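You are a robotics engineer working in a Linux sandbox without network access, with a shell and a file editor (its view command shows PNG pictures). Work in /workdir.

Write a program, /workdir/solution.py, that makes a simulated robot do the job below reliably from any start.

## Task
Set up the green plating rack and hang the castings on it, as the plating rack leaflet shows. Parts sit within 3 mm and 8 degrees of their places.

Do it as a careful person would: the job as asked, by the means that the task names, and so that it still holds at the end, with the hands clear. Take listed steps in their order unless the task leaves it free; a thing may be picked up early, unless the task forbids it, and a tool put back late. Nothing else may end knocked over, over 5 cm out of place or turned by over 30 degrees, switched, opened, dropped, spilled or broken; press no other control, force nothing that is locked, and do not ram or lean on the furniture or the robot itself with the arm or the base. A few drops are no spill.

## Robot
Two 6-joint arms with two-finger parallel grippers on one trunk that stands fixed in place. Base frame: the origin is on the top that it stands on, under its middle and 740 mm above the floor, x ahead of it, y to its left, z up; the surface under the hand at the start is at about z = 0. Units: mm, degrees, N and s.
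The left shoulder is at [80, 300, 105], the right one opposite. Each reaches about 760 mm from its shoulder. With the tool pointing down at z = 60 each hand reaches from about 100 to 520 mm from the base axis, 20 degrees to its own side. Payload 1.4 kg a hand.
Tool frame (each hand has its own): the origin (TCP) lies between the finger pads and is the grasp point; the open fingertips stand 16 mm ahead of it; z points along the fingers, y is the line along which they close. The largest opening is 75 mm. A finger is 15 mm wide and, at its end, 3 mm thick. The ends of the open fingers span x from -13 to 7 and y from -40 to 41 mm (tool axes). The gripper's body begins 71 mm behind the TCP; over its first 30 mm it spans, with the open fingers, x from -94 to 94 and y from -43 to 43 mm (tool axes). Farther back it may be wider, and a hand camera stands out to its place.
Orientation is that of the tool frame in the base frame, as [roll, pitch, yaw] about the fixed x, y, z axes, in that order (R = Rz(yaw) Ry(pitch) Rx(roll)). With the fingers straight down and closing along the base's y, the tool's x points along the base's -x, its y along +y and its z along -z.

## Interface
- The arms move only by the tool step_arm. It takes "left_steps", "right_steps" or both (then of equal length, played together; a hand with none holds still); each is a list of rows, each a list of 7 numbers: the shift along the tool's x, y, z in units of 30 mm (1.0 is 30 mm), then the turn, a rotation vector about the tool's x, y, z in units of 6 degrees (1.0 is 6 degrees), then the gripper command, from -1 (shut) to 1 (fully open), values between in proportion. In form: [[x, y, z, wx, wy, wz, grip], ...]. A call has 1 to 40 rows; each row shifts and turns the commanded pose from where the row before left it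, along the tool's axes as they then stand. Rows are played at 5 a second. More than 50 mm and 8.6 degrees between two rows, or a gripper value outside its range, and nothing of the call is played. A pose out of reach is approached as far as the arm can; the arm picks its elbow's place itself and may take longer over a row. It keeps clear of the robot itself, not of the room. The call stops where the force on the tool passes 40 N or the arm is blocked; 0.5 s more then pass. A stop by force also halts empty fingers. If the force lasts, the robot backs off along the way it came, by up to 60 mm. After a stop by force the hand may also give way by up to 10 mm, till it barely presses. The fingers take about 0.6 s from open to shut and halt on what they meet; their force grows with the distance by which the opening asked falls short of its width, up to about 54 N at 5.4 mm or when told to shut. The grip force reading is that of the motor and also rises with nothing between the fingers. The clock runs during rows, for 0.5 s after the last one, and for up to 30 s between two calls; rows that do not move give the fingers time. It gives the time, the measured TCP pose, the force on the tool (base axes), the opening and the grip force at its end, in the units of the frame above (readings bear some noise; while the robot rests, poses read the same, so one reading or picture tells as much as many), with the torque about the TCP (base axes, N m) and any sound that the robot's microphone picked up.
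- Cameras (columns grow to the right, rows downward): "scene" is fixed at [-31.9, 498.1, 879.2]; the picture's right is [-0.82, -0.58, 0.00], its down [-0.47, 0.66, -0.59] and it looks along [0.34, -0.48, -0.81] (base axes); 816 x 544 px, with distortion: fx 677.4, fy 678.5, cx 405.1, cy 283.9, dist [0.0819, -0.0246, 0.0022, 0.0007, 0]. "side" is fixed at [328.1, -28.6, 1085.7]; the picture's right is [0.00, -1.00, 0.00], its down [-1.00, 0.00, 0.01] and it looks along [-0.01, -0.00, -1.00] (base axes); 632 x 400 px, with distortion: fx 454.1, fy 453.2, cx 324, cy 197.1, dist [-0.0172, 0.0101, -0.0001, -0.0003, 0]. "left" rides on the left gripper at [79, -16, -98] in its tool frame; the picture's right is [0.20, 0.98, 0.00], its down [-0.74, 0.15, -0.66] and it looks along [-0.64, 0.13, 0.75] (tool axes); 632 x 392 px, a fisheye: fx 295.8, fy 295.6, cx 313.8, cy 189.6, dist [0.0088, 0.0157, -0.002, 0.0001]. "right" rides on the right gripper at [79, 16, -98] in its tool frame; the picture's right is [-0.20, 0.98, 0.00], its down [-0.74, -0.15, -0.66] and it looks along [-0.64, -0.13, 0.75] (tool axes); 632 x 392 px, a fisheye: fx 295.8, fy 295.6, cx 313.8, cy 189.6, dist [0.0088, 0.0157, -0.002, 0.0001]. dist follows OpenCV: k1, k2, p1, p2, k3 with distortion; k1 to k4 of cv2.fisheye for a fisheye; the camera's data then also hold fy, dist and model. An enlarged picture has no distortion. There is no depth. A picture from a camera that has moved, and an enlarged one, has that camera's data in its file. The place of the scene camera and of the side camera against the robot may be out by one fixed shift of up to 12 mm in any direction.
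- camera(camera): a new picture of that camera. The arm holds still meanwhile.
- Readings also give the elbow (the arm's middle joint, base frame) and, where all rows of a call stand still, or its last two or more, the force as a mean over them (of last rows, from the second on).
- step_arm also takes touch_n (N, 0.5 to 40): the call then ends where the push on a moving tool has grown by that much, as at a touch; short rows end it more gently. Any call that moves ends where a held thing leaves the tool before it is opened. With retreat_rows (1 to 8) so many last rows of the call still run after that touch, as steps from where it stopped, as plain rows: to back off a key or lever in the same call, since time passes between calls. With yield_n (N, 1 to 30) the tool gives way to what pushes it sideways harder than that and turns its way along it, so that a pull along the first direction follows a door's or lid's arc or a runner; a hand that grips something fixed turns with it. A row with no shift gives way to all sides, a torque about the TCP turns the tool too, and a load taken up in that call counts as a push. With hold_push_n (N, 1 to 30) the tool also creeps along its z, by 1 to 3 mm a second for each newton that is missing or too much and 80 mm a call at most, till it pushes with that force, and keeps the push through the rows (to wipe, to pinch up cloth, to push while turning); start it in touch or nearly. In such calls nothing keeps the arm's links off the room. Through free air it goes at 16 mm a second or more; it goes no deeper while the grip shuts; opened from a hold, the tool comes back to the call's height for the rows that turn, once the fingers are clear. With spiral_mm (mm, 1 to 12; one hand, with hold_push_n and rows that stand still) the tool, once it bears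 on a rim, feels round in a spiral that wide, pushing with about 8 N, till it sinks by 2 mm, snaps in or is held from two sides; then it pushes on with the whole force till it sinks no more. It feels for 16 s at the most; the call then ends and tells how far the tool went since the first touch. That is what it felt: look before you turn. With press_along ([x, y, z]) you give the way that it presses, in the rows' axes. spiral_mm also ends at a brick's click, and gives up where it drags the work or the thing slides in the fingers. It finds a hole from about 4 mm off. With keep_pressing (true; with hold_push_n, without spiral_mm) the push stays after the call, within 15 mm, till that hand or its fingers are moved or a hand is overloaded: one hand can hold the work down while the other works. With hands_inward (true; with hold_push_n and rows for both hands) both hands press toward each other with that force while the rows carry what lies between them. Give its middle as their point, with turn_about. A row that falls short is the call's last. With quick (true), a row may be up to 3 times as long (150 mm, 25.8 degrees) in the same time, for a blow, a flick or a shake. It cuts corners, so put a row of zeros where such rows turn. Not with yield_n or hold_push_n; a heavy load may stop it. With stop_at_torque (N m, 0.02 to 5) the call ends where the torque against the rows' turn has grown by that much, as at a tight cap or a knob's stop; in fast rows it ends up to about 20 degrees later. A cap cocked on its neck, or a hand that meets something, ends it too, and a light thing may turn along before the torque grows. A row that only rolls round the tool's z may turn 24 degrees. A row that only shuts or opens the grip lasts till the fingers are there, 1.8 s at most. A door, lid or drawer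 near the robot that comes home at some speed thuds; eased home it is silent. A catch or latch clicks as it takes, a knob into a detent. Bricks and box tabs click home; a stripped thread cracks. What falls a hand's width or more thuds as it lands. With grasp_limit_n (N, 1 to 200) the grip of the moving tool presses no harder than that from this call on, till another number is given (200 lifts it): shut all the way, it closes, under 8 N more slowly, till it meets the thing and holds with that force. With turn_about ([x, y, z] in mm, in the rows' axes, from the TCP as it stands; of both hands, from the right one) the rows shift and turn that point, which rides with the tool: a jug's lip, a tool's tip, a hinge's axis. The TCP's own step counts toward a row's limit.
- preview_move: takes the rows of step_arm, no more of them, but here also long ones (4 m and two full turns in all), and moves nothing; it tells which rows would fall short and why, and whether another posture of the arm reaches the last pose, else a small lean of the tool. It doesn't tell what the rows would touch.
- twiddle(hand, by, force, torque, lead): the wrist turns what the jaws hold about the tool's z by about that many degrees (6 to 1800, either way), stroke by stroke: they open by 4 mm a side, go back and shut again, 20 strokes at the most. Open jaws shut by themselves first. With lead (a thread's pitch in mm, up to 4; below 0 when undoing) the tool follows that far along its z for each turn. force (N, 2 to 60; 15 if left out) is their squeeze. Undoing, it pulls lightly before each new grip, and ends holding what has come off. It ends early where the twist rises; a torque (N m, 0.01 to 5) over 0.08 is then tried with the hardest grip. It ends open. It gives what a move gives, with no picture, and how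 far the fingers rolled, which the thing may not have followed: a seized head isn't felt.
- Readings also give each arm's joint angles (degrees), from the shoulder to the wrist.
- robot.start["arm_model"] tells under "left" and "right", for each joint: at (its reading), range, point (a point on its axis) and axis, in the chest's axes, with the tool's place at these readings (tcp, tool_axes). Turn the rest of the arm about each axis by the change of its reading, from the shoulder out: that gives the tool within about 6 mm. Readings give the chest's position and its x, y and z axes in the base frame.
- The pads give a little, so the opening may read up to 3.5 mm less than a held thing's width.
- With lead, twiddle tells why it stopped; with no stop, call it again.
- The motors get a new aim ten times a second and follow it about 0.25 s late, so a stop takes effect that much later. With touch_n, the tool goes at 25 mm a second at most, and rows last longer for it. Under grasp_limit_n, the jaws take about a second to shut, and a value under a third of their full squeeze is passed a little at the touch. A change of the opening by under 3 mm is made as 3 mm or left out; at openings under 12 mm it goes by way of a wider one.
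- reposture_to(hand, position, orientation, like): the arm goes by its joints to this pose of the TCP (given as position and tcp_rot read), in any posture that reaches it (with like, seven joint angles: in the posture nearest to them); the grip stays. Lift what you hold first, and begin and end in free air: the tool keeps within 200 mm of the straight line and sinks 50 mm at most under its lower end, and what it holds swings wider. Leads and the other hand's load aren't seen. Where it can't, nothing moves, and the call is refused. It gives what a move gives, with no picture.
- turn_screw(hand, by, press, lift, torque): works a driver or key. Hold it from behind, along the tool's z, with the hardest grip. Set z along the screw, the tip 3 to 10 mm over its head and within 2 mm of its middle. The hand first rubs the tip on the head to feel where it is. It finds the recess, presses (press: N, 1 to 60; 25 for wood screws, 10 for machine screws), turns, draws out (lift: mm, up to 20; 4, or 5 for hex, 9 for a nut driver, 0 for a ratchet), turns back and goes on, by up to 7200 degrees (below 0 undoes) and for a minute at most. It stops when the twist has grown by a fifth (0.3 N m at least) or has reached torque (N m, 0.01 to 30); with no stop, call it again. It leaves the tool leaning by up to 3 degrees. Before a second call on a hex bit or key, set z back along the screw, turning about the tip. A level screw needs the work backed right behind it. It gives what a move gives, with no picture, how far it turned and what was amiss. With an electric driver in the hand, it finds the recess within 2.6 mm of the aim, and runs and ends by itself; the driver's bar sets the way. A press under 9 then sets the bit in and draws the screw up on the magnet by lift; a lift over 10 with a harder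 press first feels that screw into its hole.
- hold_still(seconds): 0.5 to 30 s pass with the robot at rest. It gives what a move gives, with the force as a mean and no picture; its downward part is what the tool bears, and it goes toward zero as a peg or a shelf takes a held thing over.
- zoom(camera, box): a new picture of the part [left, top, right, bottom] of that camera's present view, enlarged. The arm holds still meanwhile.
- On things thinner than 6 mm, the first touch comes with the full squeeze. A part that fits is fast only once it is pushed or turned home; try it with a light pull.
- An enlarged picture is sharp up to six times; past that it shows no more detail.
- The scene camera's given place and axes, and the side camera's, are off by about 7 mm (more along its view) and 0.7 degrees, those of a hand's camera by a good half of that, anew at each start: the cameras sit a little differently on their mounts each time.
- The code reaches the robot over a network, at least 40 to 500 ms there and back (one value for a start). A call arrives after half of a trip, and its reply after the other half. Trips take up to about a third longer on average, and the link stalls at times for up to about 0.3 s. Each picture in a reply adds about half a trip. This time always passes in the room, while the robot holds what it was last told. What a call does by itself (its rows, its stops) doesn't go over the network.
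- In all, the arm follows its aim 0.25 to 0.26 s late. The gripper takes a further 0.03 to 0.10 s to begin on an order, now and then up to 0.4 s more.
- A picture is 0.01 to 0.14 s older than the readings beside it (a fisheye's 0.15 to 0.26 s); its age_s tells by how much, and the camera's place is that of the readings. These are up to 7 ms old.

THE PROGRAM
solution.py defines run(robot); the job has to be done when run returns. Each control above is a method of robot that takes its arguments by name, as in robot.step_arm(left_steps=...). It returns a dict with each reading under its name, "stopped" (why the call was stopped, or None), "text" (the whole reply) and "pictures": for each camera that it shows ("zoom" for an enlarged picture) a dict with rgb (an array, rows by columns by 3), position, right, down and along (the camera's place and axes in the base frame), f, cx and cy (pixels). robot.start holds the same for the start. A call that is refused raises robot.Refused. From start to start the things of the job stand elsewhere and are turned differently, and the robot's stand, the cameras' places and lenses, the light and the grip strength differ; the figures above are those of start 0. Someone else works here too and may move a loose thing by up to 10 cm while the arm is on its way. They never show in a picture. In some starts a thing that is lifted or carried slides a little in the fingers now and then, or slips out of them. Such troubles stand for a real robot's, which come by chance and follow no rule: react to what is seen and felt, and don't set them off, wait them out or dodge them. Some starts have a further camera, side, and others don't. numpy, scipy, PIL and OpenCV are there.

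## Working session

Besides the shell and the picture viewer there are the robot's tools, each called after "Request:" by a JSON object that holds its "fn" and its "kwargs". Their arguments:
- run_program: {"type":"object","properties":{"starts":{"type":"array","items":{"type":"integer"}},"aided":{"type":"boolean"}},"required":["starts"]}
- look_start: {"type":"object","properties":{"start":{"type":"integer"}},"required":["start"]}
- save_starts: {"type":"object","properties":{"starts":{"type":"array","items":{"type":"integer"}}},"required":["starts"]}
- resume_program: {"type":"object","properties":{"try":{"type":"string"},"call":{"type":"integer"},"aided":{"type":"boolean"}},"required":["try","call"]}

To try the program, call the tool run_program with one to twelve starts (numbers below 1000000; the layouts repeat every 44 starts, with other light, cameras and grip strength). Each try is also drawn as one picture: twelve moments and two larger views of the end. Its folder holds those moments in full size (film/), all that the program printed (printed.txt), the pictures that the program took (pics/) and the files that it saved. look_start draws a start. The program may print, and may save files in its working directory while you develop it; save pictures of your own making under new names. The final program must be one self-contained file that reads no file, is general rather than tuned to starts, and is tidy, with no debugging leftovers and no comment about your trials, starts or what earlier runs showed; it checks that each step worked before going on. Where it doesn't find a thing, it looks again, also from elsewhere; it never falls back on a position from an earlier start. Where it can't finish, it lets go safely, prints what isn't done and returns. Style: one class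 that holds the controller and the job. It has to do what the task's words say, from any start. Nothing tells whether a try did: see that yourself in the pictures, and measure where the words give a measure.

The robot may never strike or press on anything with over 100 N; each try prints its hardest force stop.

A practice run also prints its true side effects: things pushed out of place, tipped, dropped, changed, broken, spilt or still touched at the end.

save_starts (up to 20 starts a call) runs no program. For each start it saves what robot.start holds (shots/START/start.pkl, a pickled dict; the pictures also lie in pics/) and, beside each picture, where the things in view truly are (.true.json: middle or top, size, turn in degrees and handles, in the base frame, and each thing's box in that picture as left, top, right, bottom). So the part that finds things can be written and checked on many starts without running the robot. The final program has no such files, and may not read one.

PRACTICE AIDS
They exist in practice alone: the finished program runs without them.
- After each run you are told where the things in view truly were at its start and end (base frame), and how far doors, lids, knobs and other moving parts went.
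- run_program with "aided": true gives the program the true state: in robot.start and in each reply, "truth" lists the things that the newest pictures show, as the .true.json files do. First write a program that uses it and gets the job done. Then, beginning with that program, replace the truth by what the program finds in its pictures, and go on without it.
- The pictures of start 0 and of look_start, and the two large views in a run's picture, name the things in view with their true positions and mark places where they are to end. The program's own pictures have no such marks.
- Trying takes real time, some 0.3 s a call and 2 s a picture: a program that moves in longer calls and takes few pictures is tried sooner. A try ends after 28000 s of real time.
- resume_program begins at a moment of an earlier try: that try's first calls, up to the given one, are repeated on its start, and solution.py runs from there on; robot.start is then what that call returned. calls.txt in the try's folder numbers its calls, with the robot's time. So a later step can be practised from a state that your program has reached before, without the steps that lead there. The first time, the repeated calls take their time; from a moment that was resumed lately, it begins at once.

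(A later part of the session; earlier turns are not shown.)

Request:
{"fn": "run_program", "kwargs": {"starts": [0], "aided": true}}

```text
start 0: the program crashed; ended at 423 s after 138 calls; force stops 0; side effects: none; picture: runs/016_start0/film.png
truly, at the start (base frame, mm): plating rack frame middle [393.0, 29.0, 108.0], turned -92.0 degrees; pronged bar middle [368.0, 214.0, 9.0], turned -4.0 degrees; pronged bar middle [418.0, 280.0, 9.0], turned 1.0 degrees; pronged bar middle [398.0, 354.0, 9.0], turned -5.0 degrees; cast ring middle [273.0, -87.0, 12.0], turned 178.0 degrees; cast ring middle [163.0, 4.0, 12.0], turned -35.0 degrees; cast ring middle [355.0, -337.0, 12.0], turned 143.0 degrees; cast ring middle [269.0, 26.0, 12.0], turned 91.0 degrees; cast medium hoop middle [329.0, -228.0, 20.0], turned -83.0 degrees; cast medium hoop middle [368.0, -223.0, 20.0], turned -83.0 degrees; cast medium hoop middle [408.0, -218.0, 20.0], turned -83.0 degrees; cast medium hoop middle [448.0, -213.0, 20.0], turned -83.0 degrees; cast large hoop middle [322.0, -172.0, 23.0], turned -83.0 degrees; cast large hoop middle [361.0, -167.0, 23.0], turned -83.0 degrees; cast large hoop middle [401.0, -162.0, 23.0], turned -83.0 degrees; cast large hoop middle [441.0, -157.0, 23.0], turned -83.0 degrees
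truly, at the end (base frame, mm): plating rack frame middle [393.0, 29.0, 108.0], turned -92.0 degrees; pronged bar middle [368.0, 214.0, 9.0], turned -4.0 degrees; pronged bar middle [418.0, 280.0, 9.0], turned 1.0 degrees; pronged bar middle [398.0, 354.0, 9.0], turned -5.0 degrees; cast ring middle [273.0, -87.0, 12.0], turned 178.0 degrees; cast ring middle [163.0, 4.0, 12.0], turned -35.0 degrees; cast ring middle [355.0, -337.0, 12.0], turned 143.0 degrees; cast ring middle [269.0, 26.0, 12.0], turned 91.0 degrees; cast medium hoop middle [329.0, -228.0, 20.0], turned -83.0 degrees; cast medium hoop middle [368.0, -223.0, 20.0], turned -83.0 degrees; cast medium hoop middle [408.0, -218.0, 20.0], turned -83.0 degrees; cast medium hoop middle [448.0, -213.0, 20.0], turned -83.0 degrees; cast large hoop middle [322.0, -172.0, 23.0], turned -83.0 degrees; cast large hoop middle [361.0, -167.0, 23.0], turned -83.0 degrees; cast large hoop middle [401.0, -162.0, 23.0], turned -83.0 degrees; cast large hoop middle [441.0, -157.0, 23.0], turned -83.0 degrees
Traceback (most recent call last):
  File "solution.py", line 1614, in run
    finally: j.dump()
             ~~~~~~^^
  File "solution.py", line 1599, in dump
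    pickle.dump(dict(fits=D.fits,obs=D.obs,mv=D.mv,st=st,truth=getattr(D,'truth',None)),open('dbg.pkl','wb'))
    ~~~~~~~~~~~^^^^^^^^^^^^^^^^^^^^^^^^^^^^^^^^^^^^^^^^^^^^^^^^^^^^^^^^^^^^^^^^^^^^^^^^^^^^^^^^^^^^^^^^^^^^^^
AttributeError: Can't get local object 'main.<locals>.pr'
```

```bash
cd /workdir && cat > a1.py <<'E'
from v import *
O=pickle.load(open(rundir(16)+'/o.pkl','rb'))
for name in('norm','str'):
  for mode in range(3):
    R=[o for o in O if o[:2]==(name,mode)]
    w=np.array([o[3]-o[2] for o in R]);lag=np.array([o[5]-o[4] for o in R]);e=np.array([o[6] for o in R])
    print(name,mode,'err mean',e.mean(0),'sd',e.std(0))
    print('   ',' | '.join(' '.join('%.2f~%.2f'%(lag[s*w[:,k]>.4,k].mean(),lag[s*w[:,k]>.4,k].std()) if (s*w[:,k]>.4).sum()>1 else '-' for s in(1,-1)) for k in range(6)))
E
python3 a1.py
```

```text
norm 0 err mean [ 1.49  0.39 -1.71] sd [0.77 0.84 1.99]
    0.45~0.07 -0.43~0.12 | 0.96~0.17 -1.29~0.17 | 0.79~0.24 -1.08~0.25 | 0.68~0.23 -0.81~0.22 | 0.85~0.18 -0.62~0.23 | 0.63~0.11 -0.69~0.16
norm 1 err mean [ 0.49 -0.24 -3.84] sd [0.82 0.97 1.33]
    0.44~0.08 -0.41~0.07 | 1.05~0.09 -0.85~0.12 | -0.04~0.13 -1.58~0.30 | 0.99~0.21 -0.37~0.12 | 0.81~0.11 -0.59~0.06 | 0.54~0.06 -0.58~0.11
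norm 2 err mean [ 0.07  0.12 -3.97] sd [1.28 0.89 2.49]
    0.36~0.04 -0.39~0.05 | 1.37~0.13 -0.60~0.14 | -0.46~0.19 -2.03~0.27 | 1.12~0.23 0.05~0.13 | 0.76~0.10 -0.43~0.06 | 0.68~0.12 -0.70~0.10
str 0 err mean [-0.56 -0.46 -6.64] sd [2.51 1.62 2.48]
    0.42~0.07 -0.47~0.05 | 2.90~0.46 -0.24~0.33 | -1.92~0.64 -4.19~1.01 | 2.60~0.62 0.36~0.48 | 0.90~0.10 -0.57~0.14 | 0.63~0.14 -0.90~0.09
str 1 err mean [-0.8  -0.24 -6.91] sd [1.88 1.05 2.19]
    0.46~0.04 -0.41~0.07 | 2.67~0.35 -0.16~0.10 | -2.05~0.23 -3.99~0.75 | 2.25~0.53 0.38~0.18 | 0.86~0.04 -0.40~0.11 | 0.34~0.07 -0.61~0.08
str 2 err mean [-0.23  0.08 -7.41] sd [1.8  1.18 2.08]
    0.37~0.04 -0.40~0.05 | 2.54~0.18 0.20~0.17 | -2.80~0.35 -3.78~0.37 | 1.97~0.42 1.03~0.22 | 0.79~0.06 -0.46~0.09 | 0.48~0.06 -0.74~0.08
```

```bash
cd /workdir && cat > a1.py <<'E'
from v import *
O=pickle.load(open(rundir(16)+'/o.pkl','rb'))
for i,o in enumerate(O):
    w=o[4]-o[2];lag=o[5]-o[4]
    if (abs(w[1:4])>.35).all():
        f=np.array([.42,1.0 if o[0]=='norm' else 1.4,.8,.65,.68,.62])
        off=lag-np.sign(w)*f;off[[0,4,5]]=0
        fr=chain(1,o[4]);d=-jacobian(fr,fr[-1,:3,3])@off
        print(i,o[1],off[1:4].round(1),d[[0,2,4]].round(1),end=' ; ' )
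E
python3 a1.py | sed -E 's/ +/ /g; s/\[ /[/g; s/ \]/]/g'; tail -3 runs/016_start0/calls.txt | cut -c1-600
```

```text
8 0 [0.2 -0.7 0.4] [-0.8 -1.6 0.] ; 9 0 [0. -0.3 0.3] [0.2 -1.2 -0.] ; 10 0 [0. -0.3 0.1] [-0.4 -1.4 0.2] ; 13 0 [-0.2 0.1 -0.2] [-0.4 -1.3 0.4] ; 15 0 [-0.1 -0.4 0.2] [-0.4 -2.5 0.3] ; 16 0 [-0.4 0.2 -0.3] [0. -2.4 0.6] ; 21 0 [0.1 -0.7 0.4] [-0.6 -2.8 0.2] ; 22 1 [-0. -0.7 0.2] [-1.1 -3.5 0.4] ; 24 1 [-0.1 -0.6 0.2] [-1. -3.8 0.5] ; 25 1 [0.2 -0.6 0.2] [-1.3 -1.8 0.2] ; 27 1 [0.2 -1. 0.3] [-1.9 -3.8 0.4] ; 31 1 [0.3 -0.9 0.5] [-0.9 -2.7 0.1] ; 33 1 [0.1 -1.4 0.2] [-3.8 -7.3 1.1] ; 35 1 [0.4 -1.1 0.6] [-1.6 -2.8 0.1] ; 36 1 [0.1 -0.8 0.3] [-1.7 -3.5 0.4] ; 37 1 [0.1 -0.9 0.4] [-1.6 -3.8 0.4] ; 38 1 [0.2 -1.1 0.6] [-1.3 -4.3 0.4] ; 39 1 [0.2 -1. 0.5] [-1.5 -3.9 0.3] ; 40 1 [0.2 -1. 0.4] [-1.5 -4.3 0.5] ; 42 1 [0. -0.9 0.7] [-0.1 -4. 0.2] ; 45 2 [0.5 -0.5 0.1] [-1.8 0.2 -0.1] ; 47 2 [0.2 -1. 0.6] [-1.3 -3.7 0.2] ; 49 2 [0.2 -1. 0.3] [-2.1 -4. 0.5] ; 50 2 [0.2 -1.1 0.5] [-1.6 -4. 0.3] ; 51 2 [0.3 -1.1 0.5] [-2. -3.7 0.3] ; 52 2 [0.5 -1.6 0.7] [-2.7 -4.5 0.4] ; 53 2 [0.4 -1.4 0.7] [-2.1 -4.6 0.3] ; 54 2 [0.3 -1.1 0.5] [-1.8 -3.9 0.4] ; 60 2 [0.4 -1.5 0.8] [-2. -5. 0.3] ; 62 2 [0.7 -1.3 0.6] [-2.5 -2. 0.] ; 67 0 [0.7 -1.9 0.5] [-2.5 -4.9 0.6] ; 68 0 [2.1 -5. 2.9] [-1.7 -6.4 0.] ; 70 0 [0.9 -2.2 0.7] [-3.1 -4.6 0.5] ; 71 0 [1.3 -3.4 1.8] [-1.7 -6.4 0.3] ; 72 0 [2.1 -4.9 2.9] [-1.4 -5.4 -0.1] ; 73 0 [1. -2.5 0.8] [-3.1 -4.9 0.6] ; 76 0 [1.2 -3.2 1.7] [-1.1 -5.4 0.2] ; 78 0 [1.6 -3.5 1.6] [-4. -5.1 0.3] ; 79 0 [2. -4.7 2.6] [-1.9 -5.3 0.1] ; 80 0 [1.7 -3.8 1.7] [-3.4 -5.1 0.4] ; 82 0 [0.4 -3.8 1.9] [-0. -16.1 1.4] ; 84 0 [1.7 -4.1 2.2] [-2.1 -5.9 0.2] ; 85 0 [0.8 -2.1 0.5] [-3.1 -4.6 0.7] ; 86 0 [1.4 -3.5 1.7] [-1.9 -5.6 0.4] ; 87 0 [1.3 -2.8 1.] [-3.7 -4.7 0.5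] ; 88 1 [1. -3.1 1.5] [-1.7 -6.8 0.5] ; 89 1 [1.2 -2.7 0.9] [-3.9 -4.8 0.5] ; 90 1 [1.6 -3.8 2.2] [-1.7 -5.1 -0.] ; 91 1 [1.7 -4. 2.1] [-1.9 -5.2 0.2] ; 95 1 [1.2 -3.1 1.] [-3.7 -6.5 0.9] ; 96 1 [1.1 -2.8 0.8] [-3.9 -5.9 0.8] ; 99 1 [1.6 -3.8 2.1] [-1.4 -4.2 0.] ; 100 1 [1.4 -3.2 1.2] [-3.8 -5.2 0.5] ; 101 1 [1. -2.7 1.3] [-1.3 -4.8 0.3] ; 103 1 [1.2 -2.6 0.9] [-3.4 -4.3 0.5] ; 104 1 [1.5 -3.8 2.1] [-1.6 -5.7 0.2] ; 105 1 [1.3 -3. 1.2] [-3.4 -4.8 0.4] ; 106 1 [1.2 -3.2 1.7] [-1.7 -5.7 0.3] ; 110 2 [1.1 -3. 1.5] [-1.3 -5.7 0.4] ; 111 2 [1.7 -3.7 0.4] [-8. -8.2 1.6] ; 112 2 [1.1 -3. 2.] [-0.1 -4.2 -0.2] ; 114 2 [1.1 -3. 1.7] [-1. -5. 0.2] ; 115 2 [1.5 -3.3 1.4] [-3.7 -5.1 0.4] ; 116 2 [1.2 -3.2 1.7] [-1. -5. 0.2] ; 117 2 [1.6 -3.4 1.5] [-3.4 -4. 0.2] ; 120 2 [1.3 -3.2 1.6] [-1.8 -4.9 0.2] ; 121 2 [1.3 -3.1 1.4] [-3.3 -5.2 0.3] ; 122 2 [1.1 -3. 1.5] [-1.6 -5.4 0.4] ; 123 2 [1.6 -3.6 1.8] [-3.1 -4.9 0.1] ; 124 2 [1.2 -3.2 1.6] [-1.7 -6.3 0.4] ; 126 2 [1.9 -4. 1.8] [-4.7 -5.5 0.4] ; 127 2 [0.7 -2. 0.9] [-1.6 -4.7 0.4] ; 128 2 [1.3 -3.5 1.6] [-2.4 -6.6 0.5] ; 130 2 [1.5 -3.6 1.7] [-2.3 -5.6 0.4] ; 131 2 [1.9 -4.1 1.8] [-4.2 -5.1 0.4] ; 136 416.2 s step_arm
137 419.4 s step_arm
138 422.5 s step_arm
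```

```bash
cd /workdir && cat > a2.py <<'E'
from v import *
from scipy.optimize import minimize
O=pickle.load(open(rundir(16)+'/o.pkl','rb'));D=load(15)
seqs=[[(1,o[2],o[3],o[5],o[4],8 if i in(0,66) else 1) for i,o in enumerate(O)]]
for nm,s in(('left',1),('right',-1)):
    seqs.append([(s,m[4][-2] if len(m[4])>1 and m[7]>20 else m[2],m[4][-1],m[5],m[6],1) for m in D['mv'] if m[0]=='drive' and m[1]==nm])
P=[]
for S in seqs:
    R=[]
    for s,q0,tq,aim,q,n in S:
        fr=chain(s,q);g=gravity(fr);Ji=inv(jacobian(fr,fr[-1,:3,3]));w=np.sign(tq-q0);ok=(abs(tq-q0)>.3)&((q-q0)*w>.25)
        H=np.hstack([np.diag(w),np.diag(w*abs(g)),np.diag(g),Ji]);R.append((H[ok],(aim-q)[ok],Ji[ok],ok,n,w,g))
    P.append(R)
def runf(p,ret=False):
    sw,sr,sc,sg=np.exp(p[:4]);sj=np.exp(p[4:10]);nll=0;E=[];X=[]
    for R in P:
        x=np.r_[.42,.2,.6,.65,.65,.62,0,.13,.05,.05,.05,0,np.zeros(12)];C=np.diag(np.r_[[.15]*6,0,.03,.04,.08,.08,0,[sg]*6,[.3]*3,[.05]*3]**2)
        for H,z,Ji,ok,n,w,g in R:
            C[18:,18:]+=n*np.diag([sw]*3+[sr]*3)**2
            if not ok.any(): continue
            S=H@C@H.T+sc**2*Ji[:,:3]@Ji[:,:3].T+np.diag(sj[ok]**2);r=z-H@x;m=r@inv(S)@r;k=len(z)
            nll+=.5*np.linalg.slogdet(S)[1]+(5+k)/2*np.log(1+m/5)
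            K=C@H.T@inv(S);x=x+K@r*min(1,(3*k/m)**.5);C=C-K@H@C;e=np.full(6,np.nan);e[ok]=r;E.append(e)
        X.append(x)
    return (np.array(E),X) if ret else nll
r=minimize(runf,np.log([.2,.02,.2,.03]+[.1]*6),method='L-BFGS-B',options=dict(maxiter=25));print(np.exp(r.x).round(3).tolist(),r.fun)
E,X=runf(r.x,True);print(np.nanstd(E,0),np.nanmedian(abs(E),0)*1.48)
for x in X: print(x.reshape(4,6))
E
python3 a2.py
```

```text
[0.117, 0.006, 0.49, 0.034, 0.001, 0.065, 0.003, 0.143, 0.132, 0.146] -1034.2269090216234
[0.14 0.28 0.46 0.36 0.22 0.24] [0.1  0.21 0.31 0.32 0.14 0.18]
[[ 0.4  -0.08  0.47  0.55  0.64  0.61]
 [ 0.    0.14  0.04  0.18  0.05  0.  ]
 [ 0.   -0.02 -0.03 -0.01 -0.    0.  ]
 [ 3.19  0.34  2.76 -0.18 -0.08 -0.06]]
[[ 0.41  0.19  0.56  0.51  0.8   0.63]
 [ 0.    0.13  0.04  0.07  0.15  0.  ]
 [ 0.   -0.06 -0.02  0.01 -0.01 -0.  ]
 [ 0.39  0.17 -0.57 -0.12 -0.04 -0.01]]
[[ 0.42  0.33  0.58  0.7   0.63  0.61]
 [ 0.    0.1   0.05  0.22  0.16  0.  ]
 [ 0.   -0.02 -0.03 -0.02 -0.02 -0.  ]
 [-0.75 -0.28  2.26 -0.04 -0.05 -0.02]]
```

```bash
cd /workdir && cat > a3.py <<'E'
from v import *
D=load(15);j=job(D);j.things=[j.rack];j.errors[:-3]=0;j.clutter_depth[:]=-200
for a in j.arms: a.held=None
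seat=j.seats[2];arm=j.arms[0]
for rx,ry,yaw in((317,92,-2),(330,107,-1),(393,29,-2),(395,90,2),(340,-10,0),(402,-64,2),(331,88,8)):
    j.errors[-3:]=rx,ry,yaw;j.carry_along();print((rx,ry,yaw))
    for along in(60,45,30,10):
        s=''
        for tilt in(14,22,28,34,40,46,54):
            g=grasp(frame(0,along,0,rz=-90),tilt,1,12,6,0);T=j.rack.pose@seat.pose@g.pose
            P=[T,frame(z=24)@T,frame(z=34)@T,T@frame(z=-24)];q=angles_for(1,np.array(P));lw=leeway(q)
            gp=j.gap(j.body_balls(arm,q[0],T,20),MAST) if lw[0]>-90 else -99
            s+=f' {tilt}:{lw[1]:.0f},{lw[2]:.0f},{lw[3]:.0f} g{gp:.0f} |'
        print('  ',along,s)
E
python3 a3.py
```

```text
(317, 92, -2)
   60  14:-3,-6,-3 g10 | 22:0,-2,0 g9 | 28:2,-0,2 g6 | 34:4,2,4 g0 | 40:6,4,5 g-5 | 46:7,5,5 g-10 | 54:8,6,5 g-10 |
   45  14:-3,-6,-3 g10 | 22:1,-2,1 g9 | 28:4,1,3 g9 | 34:6,4,6 g7 | 40:8,6,7 g5 | 46:10,8,8 g-2 | 54:12,10,9 g-11 |
   30  14:-3,-6,-3 g10 | 22:1,-1,2 g9 | 28:5,2,5 g9 | 34:8,5,7 g7 | 40:10,8,10 g6 | 46:13,11,11 g4 | 54:16,14,13 g-7 |
   10  14:-4,-6,-3 g10 | 22:2,-1,2 g9 | 28:6,3,6 g9 | 34:10,7,9 g7 | 40:13,11,12 g6 | 46:17,14,15 g4 | 54:21,19,18 g-0 |
(330, 107, -1)
   60  14:-4,-7,-4 g10 | 22:-1,-4,-1 g9 | 28:1,-2,1 g6 | 34:3,0,2 g0 | 40:4,1,3 g-5 | 46:5,2,3 g-10 | 54:5,2,2 g-10 |
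   45  14:-4,-7,-4 g10 | 22:-0,-3,-0 g9 | 28:2,-0,2 g9 | 34:4,2,4 g7 | 40:6,4,5 g5 | 46:8,5,6 g-2 | 54:9,6,6 g-11 |
   30  14:-4,-7,-4 g10 | 22:0,-2,0 g9 | 28:3,1,3 g9 | 34:6,3,5 g7 | 40:8,6,7 g6 | 46:10,8,9 g4 | 54:13,10,10 g-7 |
   10  14:-4,-7,-4 g10 | 22:1,-2,1 g9 | 28:5,2,5 g9 | 34:8,5,8 g7 | 40:11,9,10 g6 | 46:14,12,13 g4 | 54:18,15,15 g-0 |
(393, 29, -2)
   60  14:-99,-99,-99 g10 | 22:-14,-99,-11 g9 | 28:-6,-11,-5 g6 | 34:0,-4,1 g0 | 40:5,2,5 g-5 | 46:10,7,9 g-10 | 54:15,13,14 g-10 |
   45  14:-99,-99,-99 g10 | 22:-99,-99,-14 g9 | 28:-6,-12,-5 g9 | 34:1,-3,1 g7 | 40:6,3,7 g5 | 46:11,9,11 g-2 | 54:18,16,17 g-11 |
   30  14:-99,-99,-99 g-99 | 22:-99,-99,-99 g9 | 28:-7,-99,-5 g9 | 34:1,-3,2 g7 | 40:7,4,8 g6 | 46:13,10,13 g4 | 54:21,18,20 g-7 |
   10  14:-99,-99,-99 g-99 | 22:-99,-99,-99 g9 | 28:-11,-99,-7 g9 | 34:1,-4,2 g7 | 40:8,5,9 g6 | 46:15,12,16 g4 | 54:24,22,24 g-0 |
(395, 90, 2)
   60  14:-13,-18,-12 g10 | 22:-7,-11,-6 g9 | 28:-3,-6,-3 g6 | 34:0,-3,0 g0 | 40:3,1,3 g-5 | 46:6,3,5 g-10 | 54:9,7,7 g-10 |
   45  14:-15,-22,-14 g10 | 22:-7,-11,-6 g9 | 28:-3,-6,-2 g9 | 34:1,-2,2 g7 | 40:5,2,5 g5 | 46:8,6,8 g-2 | 54:13,10,10 g-11 |
   30  14:-17,-99,-16 g10 | 22:-8,-12,-7 g9 | 28:-2,-6,-2 g9 | 34:2,-1,3 g7 | 40:7,4,7 g6 | 46:11,8,10 g4 | 54:16,13,14 g-7 |
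   10  14:-99,-99,-99 g10 | 22:-9,-15,-7 g9 | 28:-2,-6,-1 g9 | 34:4,0,4 g7 | 40:9,6,9 g6 | 46:13,11,13 g4 | 54:20,17,18 g-0 |
(340, -10, 0)
   60  14:-11,-16,-9 g10 | 22:-0,-4,1 g9 | 28:6,3,7 g6 | 34:12,9,13 g0 | 40:18,16,18 g-5 | 46:24,22,24 g-10 | 54:32,30,31 g-10 |
   45  14:-14,-99,-12 g10 | 22:-1,-5,-0 g9 | 28:6,3,7 g9 | 34:13,10,13 g7 | 40:19,17,19 g5 | 46:26,23,25 g-2 | 54:35,32,34 g-11 |
   30  14:-99,-99,-19 g10 | 22:-3,-7,-1 g9 | 28:6,2,7 g9 | 34:13,10,14 g7 | 40:20,17,21 g6 | 46:27,25,27 g4 | 54:37,34,36 g-7 |
   10  14:-99,-99,-99 g10 | 22:-6,-14,-3 g9 | 28:5,1,6 g9 | 34:13,10,14 g7 | 40:21,18,22 g6 | 46:29,26,29 g4 | 54:39,37,38 g-0 |
(402, -64, 2)
   60  14:-99,-99,-99 g-99 | 22:-99,-99,-99 g-99 | 28:-99,-99,-99 g6 | 34:-2,-99,3 g0 | 40:12,8,14 g-5 | 46:22,19,23 g-10 | 54:34,31,35 g-10 |
   45  14:-99,-99,-99 g-99 | 22:-99,-99,-99 g-99 | 28:-99,-99,-99 g-99 | 34:-99,-99,1 g7 | 40:11,6,14 g5 | 46:22,19,24 g-2 | 54:35,33,36 g-11 |
   30  14:-99,-99,-99 g-99 | 22:-99,-99,-99 g-99 | 28:-99,-99,-99 g-99 | 34:-99,-99,-99 g7 | 40:9,-3,13 g6 | 46:22,18,24 g4 | 54:36,33,37 g-7 |
   10  14:-99,-99,-99 g-99 | 22:-99,-99,-99 g-99 | 28:-99,-99,-99 g-99 | 34:-99,-99,-99 g-99 | 40:-99,-99,11 g6 | 46:20,14,24 g4 | 54:37,34,39 g-0 |
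(331, 88, 8)
   60  14:-1,-4,-1 g10 | 22:4,2,4 g9 | 28:8,5,8 g6 | 34:11,9,11 g0 | 40:15,12,14 g-5 | 46:18,16,16 g-10 | 54:22,20,19 g-10 |
   45  14:-1,-4,-1 g10 | 22:5,2,5 g9 | 28:9,6,9 g9 | 34:13,10,13 g7 | 40:17,14,16 g5 | 46:21,18,19 g-2 | 54:26,24,23 g-11 |
   30  14:-2,-5,-1 g10 | 22:5,2,5 g9 | 28:10,7,10 g9 | 34:14,12,14 g7 | 40:19,16,18 g6 | 46:23,21,22 g4 | 54:29,27,27 g-7 |
   10  14:-2,-6,-2 g10 | 22:5,2,6 g9 | 28:10,8,11 g9 | 34:16,13,16 g7 | 40:21,18,21 g6 | 46:26,24,25 g4 | 54:34,31,32 g-0 |
```

```bash
cd /workdir && ./lg.sh 15 | tail -32 | cut -c1-150 | head -16; cat > a3.py <<'E'
from v import *
D=load(15);j=job(D);arm=j.arms[1];print(twist(inv(arm.hold)),arm.hold[:3,3],arm.hold[:3,0])
for t in list(j.things):
    if t.kind=='ring': j.forget(t)
def gaps(kind,seat,g):
    T=j.rack.pose@seat.pose@g.pose;h=hand_balls(-1,round(g.width+14));b=np.c_[apply(T,h[:,:3]),h[:,3]]
    r=[(gap_to(SHAPES[t.kind],t.pose,b,10),t.kind) for t in j.things if t is not arm.held];return min(r)
j.things=[j.rack]
for s in j.seats[:15]:
    if s.kind!='bar' and s.pose[1,3]>0: print(s.kind,s.pose[1,3],['%.0f:%.1f%s'%(180-twist(g.pose)[4]%360,gaps(s.kind,s,g)[0],gaps(s.kind,s,g)[1][0]) for g in GRASPS[s.kind]])
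    j.note(s.kind,j.rack.pose@s.pose)
print(len(D['fits']))
E
python3 a3.py
```

```text
 File "solution.py", line 1526, in run
 self.work_on(seat)
 ~~~~~~~~~~~~^^^^^^
 File "solution.py", line 1506, in work_on
 self.seat_part(plan.arm, seat)
 ~~~~~~~~~~~~~~^^^^^^^^^^^^^^^^
 File "solution.py", line 1604, in g
 try: return f(s,*a,**k)
 ~^^^^^^^^^^
 File "solution.py", line 1454, in seat_part
 raise Setback(f'the {seat.kind} does not go into its seat')
<run_path>.Setback: the medium hoop does not go into its seat

During handling of the above exception, another exception occurred:

Traceback (most recent call last):
[ -5.16   0.07  10.61   0.58 140.87  -0.09] [ 2.69 -0.05 11.49] [-0.78  0.01  0.63]
ring 78.0 ['39:-2.1f', '33:-2.9f', '46:-0.3f', '56:0.8f', '25:-2.9b', '12:-4.7b', '0:-6.3f', '-15:-7.8f', '70:4.1f', '80:3.9f', '90:1.6b']
ring 26.0 ['39:2.3b', '33:-0.3b', '46:4.1b', '56:5.4b', '25:-2.9b', '12:-4.7b', '0:-4.4b', '-15:-7.8f', '70:10.0b', '80:9.5b', '90:1.6b']
medium hoop 78.0 ['39:-1.9f', '33:-3.8f', '46:-0.0f', '56:1.2f', '25:-6.3f', '12:-8.6f', '0:-15.4f', '-15:-23.3f', '70:4.0f', '80:3.5f', '90:3.5f']
medium hoop 26.0 ['39:2.2b', '33:-0.7b', '46:4.4b', '56:6.6b', '25:-4.3b', '12:-7.1b', '0:-14.9f', '-15:-23.3f', '70:10.0b', '80:10.0b', '90:10.0b']
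large hoop 78.0 ['39:-2.5f', '33:-5.1f', '46:-0.4f', '56:0.8f', '25:-6.5f', '12:-11.6f', '0:-23.0r', '-15:-31.6b', '70:5.8f', '80:5.2f', '90:4.3f']
large hoop 26.0 ['39:2.0b', '33:-0.8b', '46:3.9l', '56:3.9l', '25:-4.3b', '12:-7.4b', '0:-23.0r', '-15:-31.6b', '70:5.0l', '80:5.0l', '90:5.0l']
121
```

```bash
cd /workdir && cat > e1.py <<'E'
from ed import *
# lag model
span("    @staticmethod\n    def lag_terms","    def play_rows",'''    @staticmethod
    def lag_terms(arm, q, way):
        """What each joint's lag depends on, and the covariance of what that leaves open."""
        frames = chain(arm.side, q)
        load, drift = gravity(frames), np.linalg.pinv(jacobian(frames, frames[-1, :3, 3]))[:, :3]
        return (np.hstack([np.diag(way), np.diag(way * abs(load)), np.diag(load), drift]),
                .5 ** 2 * drift @ drift.T + np.diag(np.square([.04, .08, .08, .14, .13, .14])))

    def lag(self, arm, q, way):
        """How far each joint comes to rest behind its command."""
        return self.lag_terms(arm, q, way)[0] @ arm.lag

    def learn_lag(self, arm, way):
        arm.lag_cov[-3:, -3:] += .15 ** 2 * np.eye(3)
        terms, noise = self.lag_terms(arm, arm.q, way)
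        moved = way != 0
        terms, surprise = terms[moved], (arm.aim - arm.q - terms @ arm.lag)[moved]
        weight = inv(terms @ arm.lag_cov @ terms.T + noise[moved][:, moved])
        gain = arm.lag_cov @ terms.T @ weight
        arm.lag = arm.lag + gain @ surprise / max(1, np.sqrt(surprise @ weight @ surprise / 15))
        arm.lag_cov -= gain @ terms @ arm.lag_cov

''')
rep("        lag = np.c_[[.42, .6, .7, .75, .75, .7], [0, .06, .06, .15, .15, 0], np.zeros((6, 2))]\n","")
rep("lag=lag, lag_cov=np.tile(np.diag(np.square([.2, .04, .15, .05])), (6, 1, 1)),","lag=LAG_GUESS, lag_cov=np.diag(np.square(LAG_SIGMAS)), told=None,")
rep("LEAST_STEP = np","""# A joint's lag: its friction, the friction's growth with load, its sag under load; then the drift of the command.
LAG_GUESS = np.r_[.41, .18, .55, .58, .68, .62, 0, .12, .04, .15, .12, 0, 0, -.03, -.02, [0.] * 6]
LAG_SIGMAS = np.r_[[.2] * 6, 0, .035, .04, .08, .08, 0, [.035] * 6, [.3] * 3]
LEAST_STEP = np""")
rep("""            told = np.array(reply[arm.name + '_joint angles'])[[0, 1, 3, 4, 5, 6]]
            q = (told - [0, 0, 0, 0, 90, 0])""","""            arm.told = [float(angle) for angle in reply[arm.name + '_joint angles']]
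            q = (np.delete(arm.told, 2) - [0, 0, 0, 0, 90, 0])""")
span("        aims, lengths, q, moved =","        for a, b in zip(aims, aims[1:])",'''        self.get_in_step(arm)
        aims, lengths, q = [arm.aim], [0.], arm.q
        for target in path:
            way = np.sign(target - q) * (abs(target - q) > .6 * LEAST_STEP)
            before, q = q, np.where(way, target, q)
            taut = before + self.lag(arm, before, .7 * way)
            aims.append(np.where(way * (aims[-1] - taut) > 0, aims[-1], taut))
            aims.append(np.clip(q + self.lag(arm, q, way), LOWEST, HIGHEST))
''')
rep("""        if free:
            self.learn_lag(arm, moved)""","""        self.learn_lag(arm, free * way * (way * (arm.q - before) > .25))""")
rep("""            choices = [(miss @ miss, np.zeros(6))]
""","""            choices, noise = [(miss @ miss, np.zeros(6))], self.lag_terms(arm, arm.q, np.zeros(6))[1]
""")
rep("np.sum((rows * used * LEAST_STEP / 2.5) ** 2), step))",".6 * np.sum(rows * used @ noise * rows * used), step))")
rep("self.drive(arm, [arm.q + step], 5., free=False)","self.drive(arm, [arm.q + step], 5., free)")
rep("def settle(self, arm, target, about, tolerance, tries=5):","def settle(self, arm, target, about, tolerance, free=True):")
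rep("        for _ in range(tries):\n","        for _ in range(6 if free else 3):\n")
rep("[5, 5, 1, 1.5, 1.5, 5], 2)","[5, 5, 1, 1.5, 1.5, 5], False)")
rep("""            self.settle(arm, self.rack.pose @ place @ inv(arm.hold), self.rack.pose @ frame(*(place @ about)[:3, 3]), tolerance)""",
"""            point = self.rack.pose @ frame(*(place @ about)[:3, 3])
            self.settle(arm, self.rack.pose @ place @ inv(arm.hold), point, tolerance, free)""")
rep("""        arm.grip = float(np.clip(opening, 0, 75))
""","""        self.get_in_step(arm)
        arm.grip = float(np.clip(opening, 0, 75))
""")
span("        if not arm.in_step:","    # ------------------------------------------------------------ keeping",'''        if arm.in_step:
            return
        arm.aim, arm.in_step = np.clip(arm.q, LOWEST + .5, HIGHEST - .5), True
        arm.lag = np.r_[arm.lag[:-3], 0, 0, 0]
        arm.lag_cov[-3:], arm.lag_cov[:, -3:] = 0, 0
        pose = chain(arm.side, arm.aim)[-1]
        turned = Rotation.from_matrix(pose[:3, :3]).as_euler('xyz', degrees=True)
        try:
            self.read(self.robot.reposture_to(hand=arm.name, position=pose[:3, 3].tolist(),
                                              orientation=turned.tolist(), like=arm.told))
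        except self.robot.Refused:
            arm.lag_cov[-3:, -3:] = 6 ** 2 * np.eye(3)

''')
rep("""        self.get_in_step(arm)
        arm.grip = arm.grip if""","""        arm.grip = arm.grip if""")
rep("arm.aim, arm.in_step = arm.q.copy(), False","arm.in_step = False")
# grasps
span("    if kind in RADIUS:\n        deep =","    return [grasp(frame(rx=90",'''    if kind in RADIUS:
        deep = (1, 12) if kind == 'medium hoop' else (.5, 11)
        ways = [(tilt, *deep) for tilt in (45, 39, 32, 54, 20, 5, -15)] + [(70, -1.5, 14.2), (80, -.5, 14), (90, 1, 13.7)]
        return [grasp(np.eye(4), *way, 2 * RADIUS[kind], abs(way[0] - 43) / 10) for way in ways]
    if kind == 'bar':
        ways = [(60, 14), (60, 24), (60, 2), (55, -12), (45, 14), (45, 25), (45, 34), (30, 34), (30, 40), (30, 45)]
        return [grasp(frame(0, end * along, 0, rz=-90 * end), tilt, 1, 12, 6, abs(tilt - 14) / 15 + (60 - along) / 15)
                for along, tilt in ways for end in (1, -1)]
''')
rep("BACK_OFF = 36.","BACK_OFF = 28.\nTIGHT = 20.  # the cost of a reach that leaves no margin")
rep("[(0, 0, 42), (0, 0, 23)]","[(0, 0, 34), (0, 0, 23)]")
span("        costs[(leeway(q) < 2)","    def best_turn",'''        costs[(leeway(q) < .5) | (tools[:, 2, 2] > .1)] = np.inf
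        best = None
        for tool, cost in sorted(zip(tools, costs), key=lambda pair: pair[1]):
            poses = self.way_in(kind, tool, on_rack)[::-1] + [tool @ frame(z=-BACK_OFF)] * on_rack
            path = angles_for(arm.side, np.array(poses)) - offsets
            spare, room, doubtful = leeway(path).min(), 2.5, False
            cost += max(0, 9 - spare) / 3 + max(0, 60 - path[0, 2]) / 12
            if spare < .5 or best and cost >= best.cost:
                continue
            for at, angles in zip(poses, path):
                balls = self.body_balls(arm, angles, at, grasp.width + SPARE_OPENING)
                room = self.gap(balls, others, [ignored], room)
                doubtful |= self.clutter_gap(balls, True) < 0
                if room < -1.5:
                    break
            else:
                cost += (2.5 - room) / 2 + 4 * doubtful + TIGHT * (room < 0 or spare < 3)
                if not best or cost < best.cost:
                    best = Bag(tool=tool, cost=cost)
        return best

''')
span("    bars = [frame(x, 0, top","def resting",'''    bars = [Bag(kind='bar', pose=frame(x, 0, top - POCKET_DEPTH + 9), base=None, thing=None) for x, top in POCKETS]
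    castings = [Bag(kind=kind, pose=bar.pose @ frame(-13.5, y, -7 - np.sqrt((radius - WALL) ** 2 - 2.5 ** 2)), base=bar,
                    thing=None) for (kind, radius), bar in zip(RADIUS.items(), bars[::-1]) for y in PRONGS[::-1]]
    hooks = [Bag(kind='hook', pose=frame(POST_X, y, POST_TOP + 6.9), base=None, thing=None) for y in (POST_Y, -POST_Y)]
    return bars + castings + hooks


''')
rep("""3 * thing.failures.count(grasp.key))""","""4 * self.tries_with(arm, grasp, pose))""")
rep("""        direct = [pick for thing in self.loose(kind) for pick in picks(thing, thing.pose, finals)]
        if direct or not finals:
            return cheapest(direct)
        options = []
        for thing in self.loose(kind):
""","""        options = [pick for thing in self.loose(kind) for pick in picks(thing, thing.pose, finals)]
        if not finals or any(pick.cost < TIGHT for pick in options):
            return cheapest(options)
        for thing in self.loose(kind):
            enough = len(options) + 12
""")
rep("""                    options.append(Bag(**{**vars(first), 'via': pose, 'cost': first.cost + down.cost + 2 * second.cost}))
                if len(options) > 20:""","""                    options.append(Bag(**{**vars(first), 'via': pose, 'cost': (first.cost + down.cost) / 2 + second.cost}))
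                if len(options) > enough:""")
rep("    def plan(self, seat):",'''    def tries_with(self, arm, grasp, pose):
        return sum(name == arm.name and tried is grasp and norm(at - pose[:3, 3]) < 15 for name, tried, at in self.tries)

    def plan(self, seat):''')
rep("Bag(pose=pose, key=pose.tobytes(), width","Bag(pose=pose, width")
rep(", on_rack=None, failures=[]))",", on_rack=None))")
rep("        self.things = []\n","        self.things = []\n        self.tries = []\n")
rep("min(doubt, 1.5), 1.5, 1.5,","min(doubt, 2.5), 1.5, 1.5,")
span("    def set_down(self, arm, tool, pose):","        arm.way_out = [self.tool_pose(arm)]\n        self.glide(arm, [frame(z=7)",'''    def set_down(self, arm, places):
        """Sets the held part down on the table, at the handiest of the first few places that are within reach."""
        reaches = (self.best_reach(arm, arm.held.kind, pose, self.held_grasp(arm), False, arm.held) for pose in places)
        reach = cheapest(itertools.islice(filter(None, reaches), 15))
        if not reach:
            raise Setback(f'no room to set the {arm.held.kind} down')
        target = reach.tool
        self.travel(arm, self.solve(arm, frame(z=35) @ target))
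''')
span("    def is_done(self, seat):",None,'''    def is_done(self, seat):
        return bool(seat.thing) and (np.array(self.seat_miss(seat)) < [2.4, 6]).all()

    def take_out(self, seat):
        """Takes a part that does not sit well off the rack again."""
        thing = seat.thing
        choice = cheapest([Bag(arm=arm, grasp=grasp, cost=grasp.cost + reach.cost)
                           for arm, grasp in itertools.product(self.arms, GRASPS[seat.kind])
                           if (reach := self.best_reach(arm, seat.kind, thing.pose, grasp, True, thing))])
        if not choice:
            raise Setback(f'no room to put the {seat.kind} right')
        self.pick(choice.arm, thing, choice.grasp)
        thing.seat = seat.thing = None
        choice.arm.way_out = self.way_in(seat.kind, self.tool_pose(choice.arm), True)[-2::-1]
        self.back_out(choice.arm)
        self.sight_held(choice.arm)

    def fetch(self, seat):
        """Takes up a part for a seat, or moves one to where it can be taken up the right way."""
        plan = not self.in_doubt and self.plan(seat)
        if not plan:
            self.survey()
            plan = self.plan(seat)
        if not plan:
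            raise Setback(f'no {seat.kind} can be taken')
        self.tries.append((plan.arm.name, plan.grasp, plan.thing.pose[:3, 3]))
        self.pick(plan.arm, plan.thing, plan.grasp)
        self.lift(plan.arm)
        if plan.via is not None:
            self.set_down(plan.arm, [plan.via])

    def work_on(self, seat):
        if seat.thing and seat.kind == 'hook':
            self.turn_hook(seat)
        elif seat.thing:
            self.take_out(seat)
        elif not any(arm.held for arm in self.arms):
            self.fetch(seat)
        for arm in self.arms:
            if arm.held:
                self.seat_part(arm, seat)
                self.inspect(arm, seat)

    def recover(self):
        """Brings both hands clear and empty after a setback."""
        for arm, _ in itertools.product(self.arms, range(4)):
            try:
                if arm.held and not self.holds_well(arm):
                    self.forget(arm.held)
                    arm.held = None
                    self.set_grip(arm, arm.width + SPARE_OPENING)
                self.back_out(arm)
                if arm.held:
                    self.set_down(arm, self.free_places(arm.held))
            except Setback as setback:
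                print(setback)

    def fill(self, seat):
        for _ in range(6):
            if self.is_done(seat) or seat.base and not seat.base.thing:
                return
            try:
                self.work_on(seat)
            except Setback as setback:
                print(setback)
                self.recover()

    def run(self):
        self.get_ready()
        for seat in self.seats:
            self.fill(seat)
        for arm in self.arms:
            self.park(arm)


def run(robot):
    PlatingRackJob(robot).run()
''')
rep("""        if not -4.5 < arm.opening - arm.width < 3:
""","""        if not self.holds_well(arm):
""")
rep("if not -4.5 < arm.opening - grasp.width < 2:","if not self.holds_well(arm):")
rep("    def sight_held(self, arm):",'''    @staticmethod
    def holds_well(arm):
        return -3.5 < arm.opening - arm.width < 2

    def sight_held(self, arm):''')
rep("""        if thing.seat:
            thing.seat.thing = None
""","""        self.in_doubt = True
        if thing.seat:
            thing.seat.thing = None
""")
rep("        self.tries = []\n","        self.tries = []\n        self.in_doubt = True\n")
rep('''    def survey(self, kinds, afresh=False):
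        """Looks from one stance of the arms after another until every part of these kinds is known."""
        if afresh:
            self.overviews = []
''','''    def survey(self):
        """Looks afresh, from one stance of the arms after another, until every loose part is known."""
        self.things = [thing for thing in self.things if thing.seat or thing is self.rack]
        self.overviews, self.in_doubt = [], False
''')
rep("if not any(self.missing(kind) for kind in kinds):\n                        self.map","if not any(self.missing(kind) for kind in PARTS):\n                        self.map")
rep("        self.survey(PARTS)\n","")
E
python3 e1.py && ./mk.sh
```

```text
1674 solution.py
```

Request:
{"fn": "run_program", "kwargs": {"starts": [0], "aided": true}}

```text
start 0: the program ran to its end; ended at 1902 s after 968 calls; force stops 0; side effects: none; picture: runs/017_start0/film.png
truly, at the start (base frame, mm): plating rack frame middle [393.0, 29.0, 108.0], turned -92.0 degrees; pronged bar middle [368.0, 214.0, 9.0], turned -4.0 degrees; pronged bar middle [418.0, 280.0, 9.0], turned 1.0 degrees; pronged bar middle [398.0, 354.0, 9.0], turned -5.0 degrees; cast ring middle [273.0, -87.0, 12.0], turned 178.0 degrees; cast ring middle [163.0, 4.0, 12.0], turned -35.0 degrees; cast ring middle [355.0, -337.0, 12.0], turned 143.0 degrees; cast ring middle [269.0, 26.0, 12.0], turned 91.0 degrees; cast medium hoop middle [329.0, -228.0, 20.0], turned -83.0 degrees; cast medium hoop middle [368.0, -223.0, 20.0], turned -83.0 degrees; cast medium hoop middle [408.0, -218.0, 20.0], turned -83.0 degrees; cast medium hoop middle [448.0, -213.0, 20.0], turned -83.0 degrees; cast large hoop middle [322.0, -172.0, 23.0], turned -83.0 degrees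; cast large hoop middle [361.0, -167.0, 23.0], turned -83.0 degrees; cast large hoop middle [401.0, -162.0, 23.0], turned -83.0 degrees; cast large hoop middle [441.0, -157.0, 23.0], turned -83.0 degrees
truly, at the end (base frame, mm): plating rack frame middle [393.0, 29.0, 108.0], turned -92.0 degrees; pronged bar middle [322.0, 33.0, 71.0], turned -92.0 degrees; pronged bar middle [367.0, 31.0, 121.0], turned -92.0 degrees; pronged bar middle [412.0, 29.0, 171.0], turned -92.0 degrees; cast ring middle [413.0, 55.0, 155.0], turned 91.0 degrees; cast ring middle [418.0, 107.0, 155.0], turned -91.0 degrees; cast ring middle [411.0, 4.0, 155.0], turned 77.0 degrees; cast ring middle [410.0, -48.0, 155.0], turned 88.0 degrees; cast medium hoop middle [369.0, 109.0, 101.0], turned -91.0 degrees; cast medium hoop middle [368.0, 57.0, 102.0], turned -91.0 degrees; cast medium hoop middle [365.0, 5.0, 101.0], turned -91.0 degrees; cast medium hoop middle [364.0, -47.0, 101.0], turned -90.0 degrees; cast large hoop middle [322.0, 111.0, 48.0], turned -93.0 degrees; cast large hoop middle [321.0, 59.0, 48.0], turned -96.0 degrees; cast large hoop middle [321.0, 7.0, 49.0], turned -87.0 degrees; cast large hoop middle [320.0, -45.0, 49.0], turned -91.0 degrees
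the bar does not go into its seat
the large hoop does not go into its seat
the large hoop does not go into its seat
the left arm stopped: a row fell short
the left arm stopped: a row fell short
the left hand does not see the rack where it was
the left hand does not see the rack where it was
the hook is not where it was
the right hand does not see the rack where it was
the right hand does not see the rack where it was
the right hand does not see the rack where it was
['b2.4/1', 'b1.5/0', 'b1.9/1', 'r2.3/2', 'r1.9/2', 'r1.8/2', 'r1.7/2', 'm1.5/1', 'm2.3/3', 'm1.8/3', 'm1.0/1', 'l1.6/2', 'l1.1/5', 'l2.2/3', 'l2.1/4', 'h2.3/1', 'h-']
```

```bash
cd /workdir && ./lg.sh 17 | grep -E "MISS|!!|held_miss|->.*grasp|set_down|survey|text" | cut -c1-120 | sed 's/ F \[.*//' | awk '{printf "%s ; ",$0}' ; tail -1 runs/017*/log.txt | cut -c1-40; ls runs/017*/film
```

```text
[36] survey ; [53] -> left [363 230 9.] grasp [0 62 12 120 120 -15.] via False 4.3 ; [84] held_miss [0 2.2 7.3 2.4 -1.4 .] ; [99] held_miss [1.1 -1.1 2.6 -1 -.1 .] ; [103] MISS bar [-.1 -1.2 2.1] [2.4 1.3] ; [103] -> left [411 296 9.] grasp [0 62 12 120 120 -15.] via False 5.3 ; [133] held_miss [.7 -.5 -1.1 -.5 .1 -.] ; [137] MISS bar [.4 -.5 -1.4] [1.5 .3] ; [137] -> left [391 370 9.] grasp [0 37 10 104 104 -38.] via False 13.1 ; [171] held_miss [-.3 -.4 11 1.4 -1.2 .4] ; [187] held_miss [-2.6 -2 16 -1 -1.4 -.] ; [208] held_miss [-1.5 -2 16.2 -1.1 -1.2 .3] ; [226] held_miss [.7 -1.6 6.3 -.8 -.8 -.1] ; [230] MISS bar [-.5 -1.7 2.7] [3.3 3.7] ; [244] !! seat_part the bar does not go into its seat ; [244] set_down left ; [253] -> left [396 275 11.] grasp [0 37 10 104 104 -38.] via False 8.7 ; [287] held_miss [1 -1.3 -.2 -.6 -.2 -.1] ; [291] MISS bar [.8 -1.3 -1.2] [1.9 1.1] ; [291] -> right [160 5 11.] grasp [-7 0 8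 0 135 .] via False 4.7 ; [309] held_miss [-.1 .8 1.1 .1 0 .] ; [313] MISS ring [1.1 1.2 1.6] [2.3 2.3] ; [313] -> right [272 -84 12.] grasp [-7 0 8 0 135 .] via False 4.3 ; [330] held_miss [-.3 .2 .2 .3 -.1 -.] ; [334] MISS ring [-1.4 1 .8] [1.9 2.1] ; [334] -> right [358 -333 11.] grasp [-7 0 8 0 135 .] via False 5.3 ; [354] held_miss [.2 0 1 -.2 -.6 -.5] ; [358] MISS ring [-2.2 1.2 .5] [2.6 1.1] ; [380] held_miss [.2 -.8 2.1 -.3 .1 -.1] ; [384] MISS ring [-1.1 1.4 -.2] [1.8 2.5] ; [384] -> left [266 29 12.] grasp [-3 0 11 0 160 .] via (array([260., -85., 12.]), 120) 8.9 ; [393] set_down left ; [401] -> left [261 -86 16.] grasp [-7 0 9 0 141 .] via False 5.5 ; [420] held_miss [-.1 -.4 1.9 -.5 .2 -.5] ; [424] MISS ring [-5.8 1.2 -.2] [5.9 4.8] ; [442] held_miss [0 .5 2 -.4 -.1 .1] ; [446] MISS ring [-3.1 1.8 .1] [3.5 3.1] ; [466] held_miss [-.3 -.3 1.9 .1 0 -.5] ; [470] MISS ring [.7 1 1.2] [1.7 1.7] ; [470] -> right [330 -224 20.] grasp [-8 0 9 0 135 .] via False 7.7 ; [497] held_miss [-.2 .8 .9 .8 .6 -.2] ; [501] MISS medium hoop [.9 1.2 .4] [1.5 1.4] ; [501] -> right [369 -218 20.] grasp [-8 0 9 0 135 .] via False 5.3 ; [518] held_miss [.4 .2 .6 0 0 -.2] ; [522] MISS medium hoop [2.8 1 .2] [3 3.] ; [541] held_miss [-.1 -.7 .9 .7 -.1 -1.] ; [545] MISS medium hoop [2.2 .6 .1] [2.3 3.5] ; [545] -> right [409 -212 20.] grasp [-8 0 9 0 135 .] via False 5.7 ; [564] held_miss [.2 -.1 1 .1 -.3 -.1] ; [568] MISS medium hoop [2.4 .7 -.4] [2.5 3.1] ; [587] held_miss [-.6 -.5 .9 .8 -.2 -.8] ; [591] MISS medium hoop [1.3 1 -.9] [1.8 3.1] ; [591] -> right [448 -206 20.] grasp [-8 0 9 0 135 .] via False 8.9 ; [610] held_miss [-.3 .8 .9 -.2 -.2 .3] ; [614] MISS medium hoop [1.7 .8 -1.7] [2.5 3.2] ; [641] held_miss [-13.1 -4.8 -3.4 .9 2.2 -2.5] ; [657] held_miss [-.2 -.3 .5 .7 -.3 -.1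] ; [661] MISS medium hoop [.6 .4 .7] [1 1.2] ; [661] -> right [322 -168 23.] grasp [-7 0 8 0 135 .] via False 26.1 ; [670] !! seat_part the large hoop does not go into its seat ; [670] set_down right ; [676] -> right [260 -174 18.] grasp [-7 0 8 0 135 .] via False 25.2 ; [694] held_miss [-.2 -.1 1.3 -.1 .1 -.] ; [698] MISS large hoop [-.3 .5 1.5] [1.6 2.3] ; [698] -> right [362 -163 23.] grasp [-7 0 8 0 135 .] via False 4.9 ; [716] held_miss [-.1 .3 1.7 .7 -.1 -1.] ; [720] MISS large hoop [.4 1 -.1] [1.1 4.8] ; [720] -> right [401 -157 23.] grasp [-7 0 8 0 135 .] via False 5.2 ; [737] held_miss [-.5 -.3 1 0 .1 .3] ; [741] MISS large hoop [1.9 .7 1.] [2.2 3.2] ; [741] -> right [440 -151 23.] grasp [-7 0 8 0 135 .] via False 11.4 ; [749] !! seat_part the large hoop does not go into its seat ; [749] set_down right ; [754] -> left [260 -86 18.] grasp [3 0 10 0 -165 .] via False 14.5 ; [756] text step_arm ['left hand out of reach, approached as far as the arm can: row 28 (row 28: the arm would meet the o ; [756] !! travel the left arm stopped: a row fell short ; [756] !! pick the left arm stopped: a row fell short ; [756] -> left [260 -86 18.] grasp [3 0 10 0 -165 .] via False 18.5 ; [758] text step_arm ['left hand out of reach, approached as far as the arm can: row 2 (row 2: the arm would meet the oth ; [758] !! travel the left arm stopped: a row fell short ; [758] !! pick the left arm stopped: a row fell short ; [758] -> right [260 -86 18.] grasp [-7 0 8 0 135 .] via (array([260., -130., 18.]), 0) 15.4 ; [768] set_down right ; [773] -> right [259 -131 18.] grasp [-7 0 8 0 135 .] via False 10.0 ; [798] held_miss [-.9 .8 1.2 .9 .3 -.7] ; [802] MISS large hoop [1.3 1 1.3] [2.1 3.6] ; [802] -> left [187 194 6.] grasp [0 11 7 84 84 -59.] via False 6.9 ; [828] held_miss [.1 .4 1.5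 -.1 -.6 -.2] ; [832] MISS hook [2.3 -2.1 1.3] [3.4 11.7] ; [848] MISS hook [2.3 -.2 .4] [2.3 1.] ; [848] -> left [89 124 7.] grasp [0 12 5 77 77 -64.] via False 5.6 ; [859] !! seat_part the left hand does not see the rack where it was ; [859] set_down left ; [868] -> left [172 -86 9.] grasp [0 12 5 77 77 -64.] via False 6.3 ; [880] !! seat_part the left hand does not see the rack where it was ; [880] set_down left ; [889] -> right [173 -86 9.] grasp [0 12 5 77 77 -64.] via False 9.5 ; [892] !! pick the hook is not where it was ; [893] survey ; [898] -> right [230 -162 6.] grasp [0 13 2 69 69 -69.] via False 14.1 ; [918] !! seat_part the right hand does not see the rack where it was ; [919] set_down right ; [925] -> right [216 -85 7.] grasp [0 13 2 69 69 -69.] via False 9.9 ; [939] !! seat_part the right hand does not see the rack where it was ; [940] set_down right ; [946] -> right [216 -86 6.] grasp [0 13 2 69 69 -69.] via False 13.9 ; [960] !! seat_part the right hand does not see the rack where it was ; [961] set_down right ; [967 1896s/1839] travel right
00_0s.png
01_54s.png
02_117s.png
03_193s.png
04_304s.png
05_471s.png
06_650s.png
07_849s.png
08_1050s.png
09_1298s.png
10_1599s.png
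11_1902s.png
```

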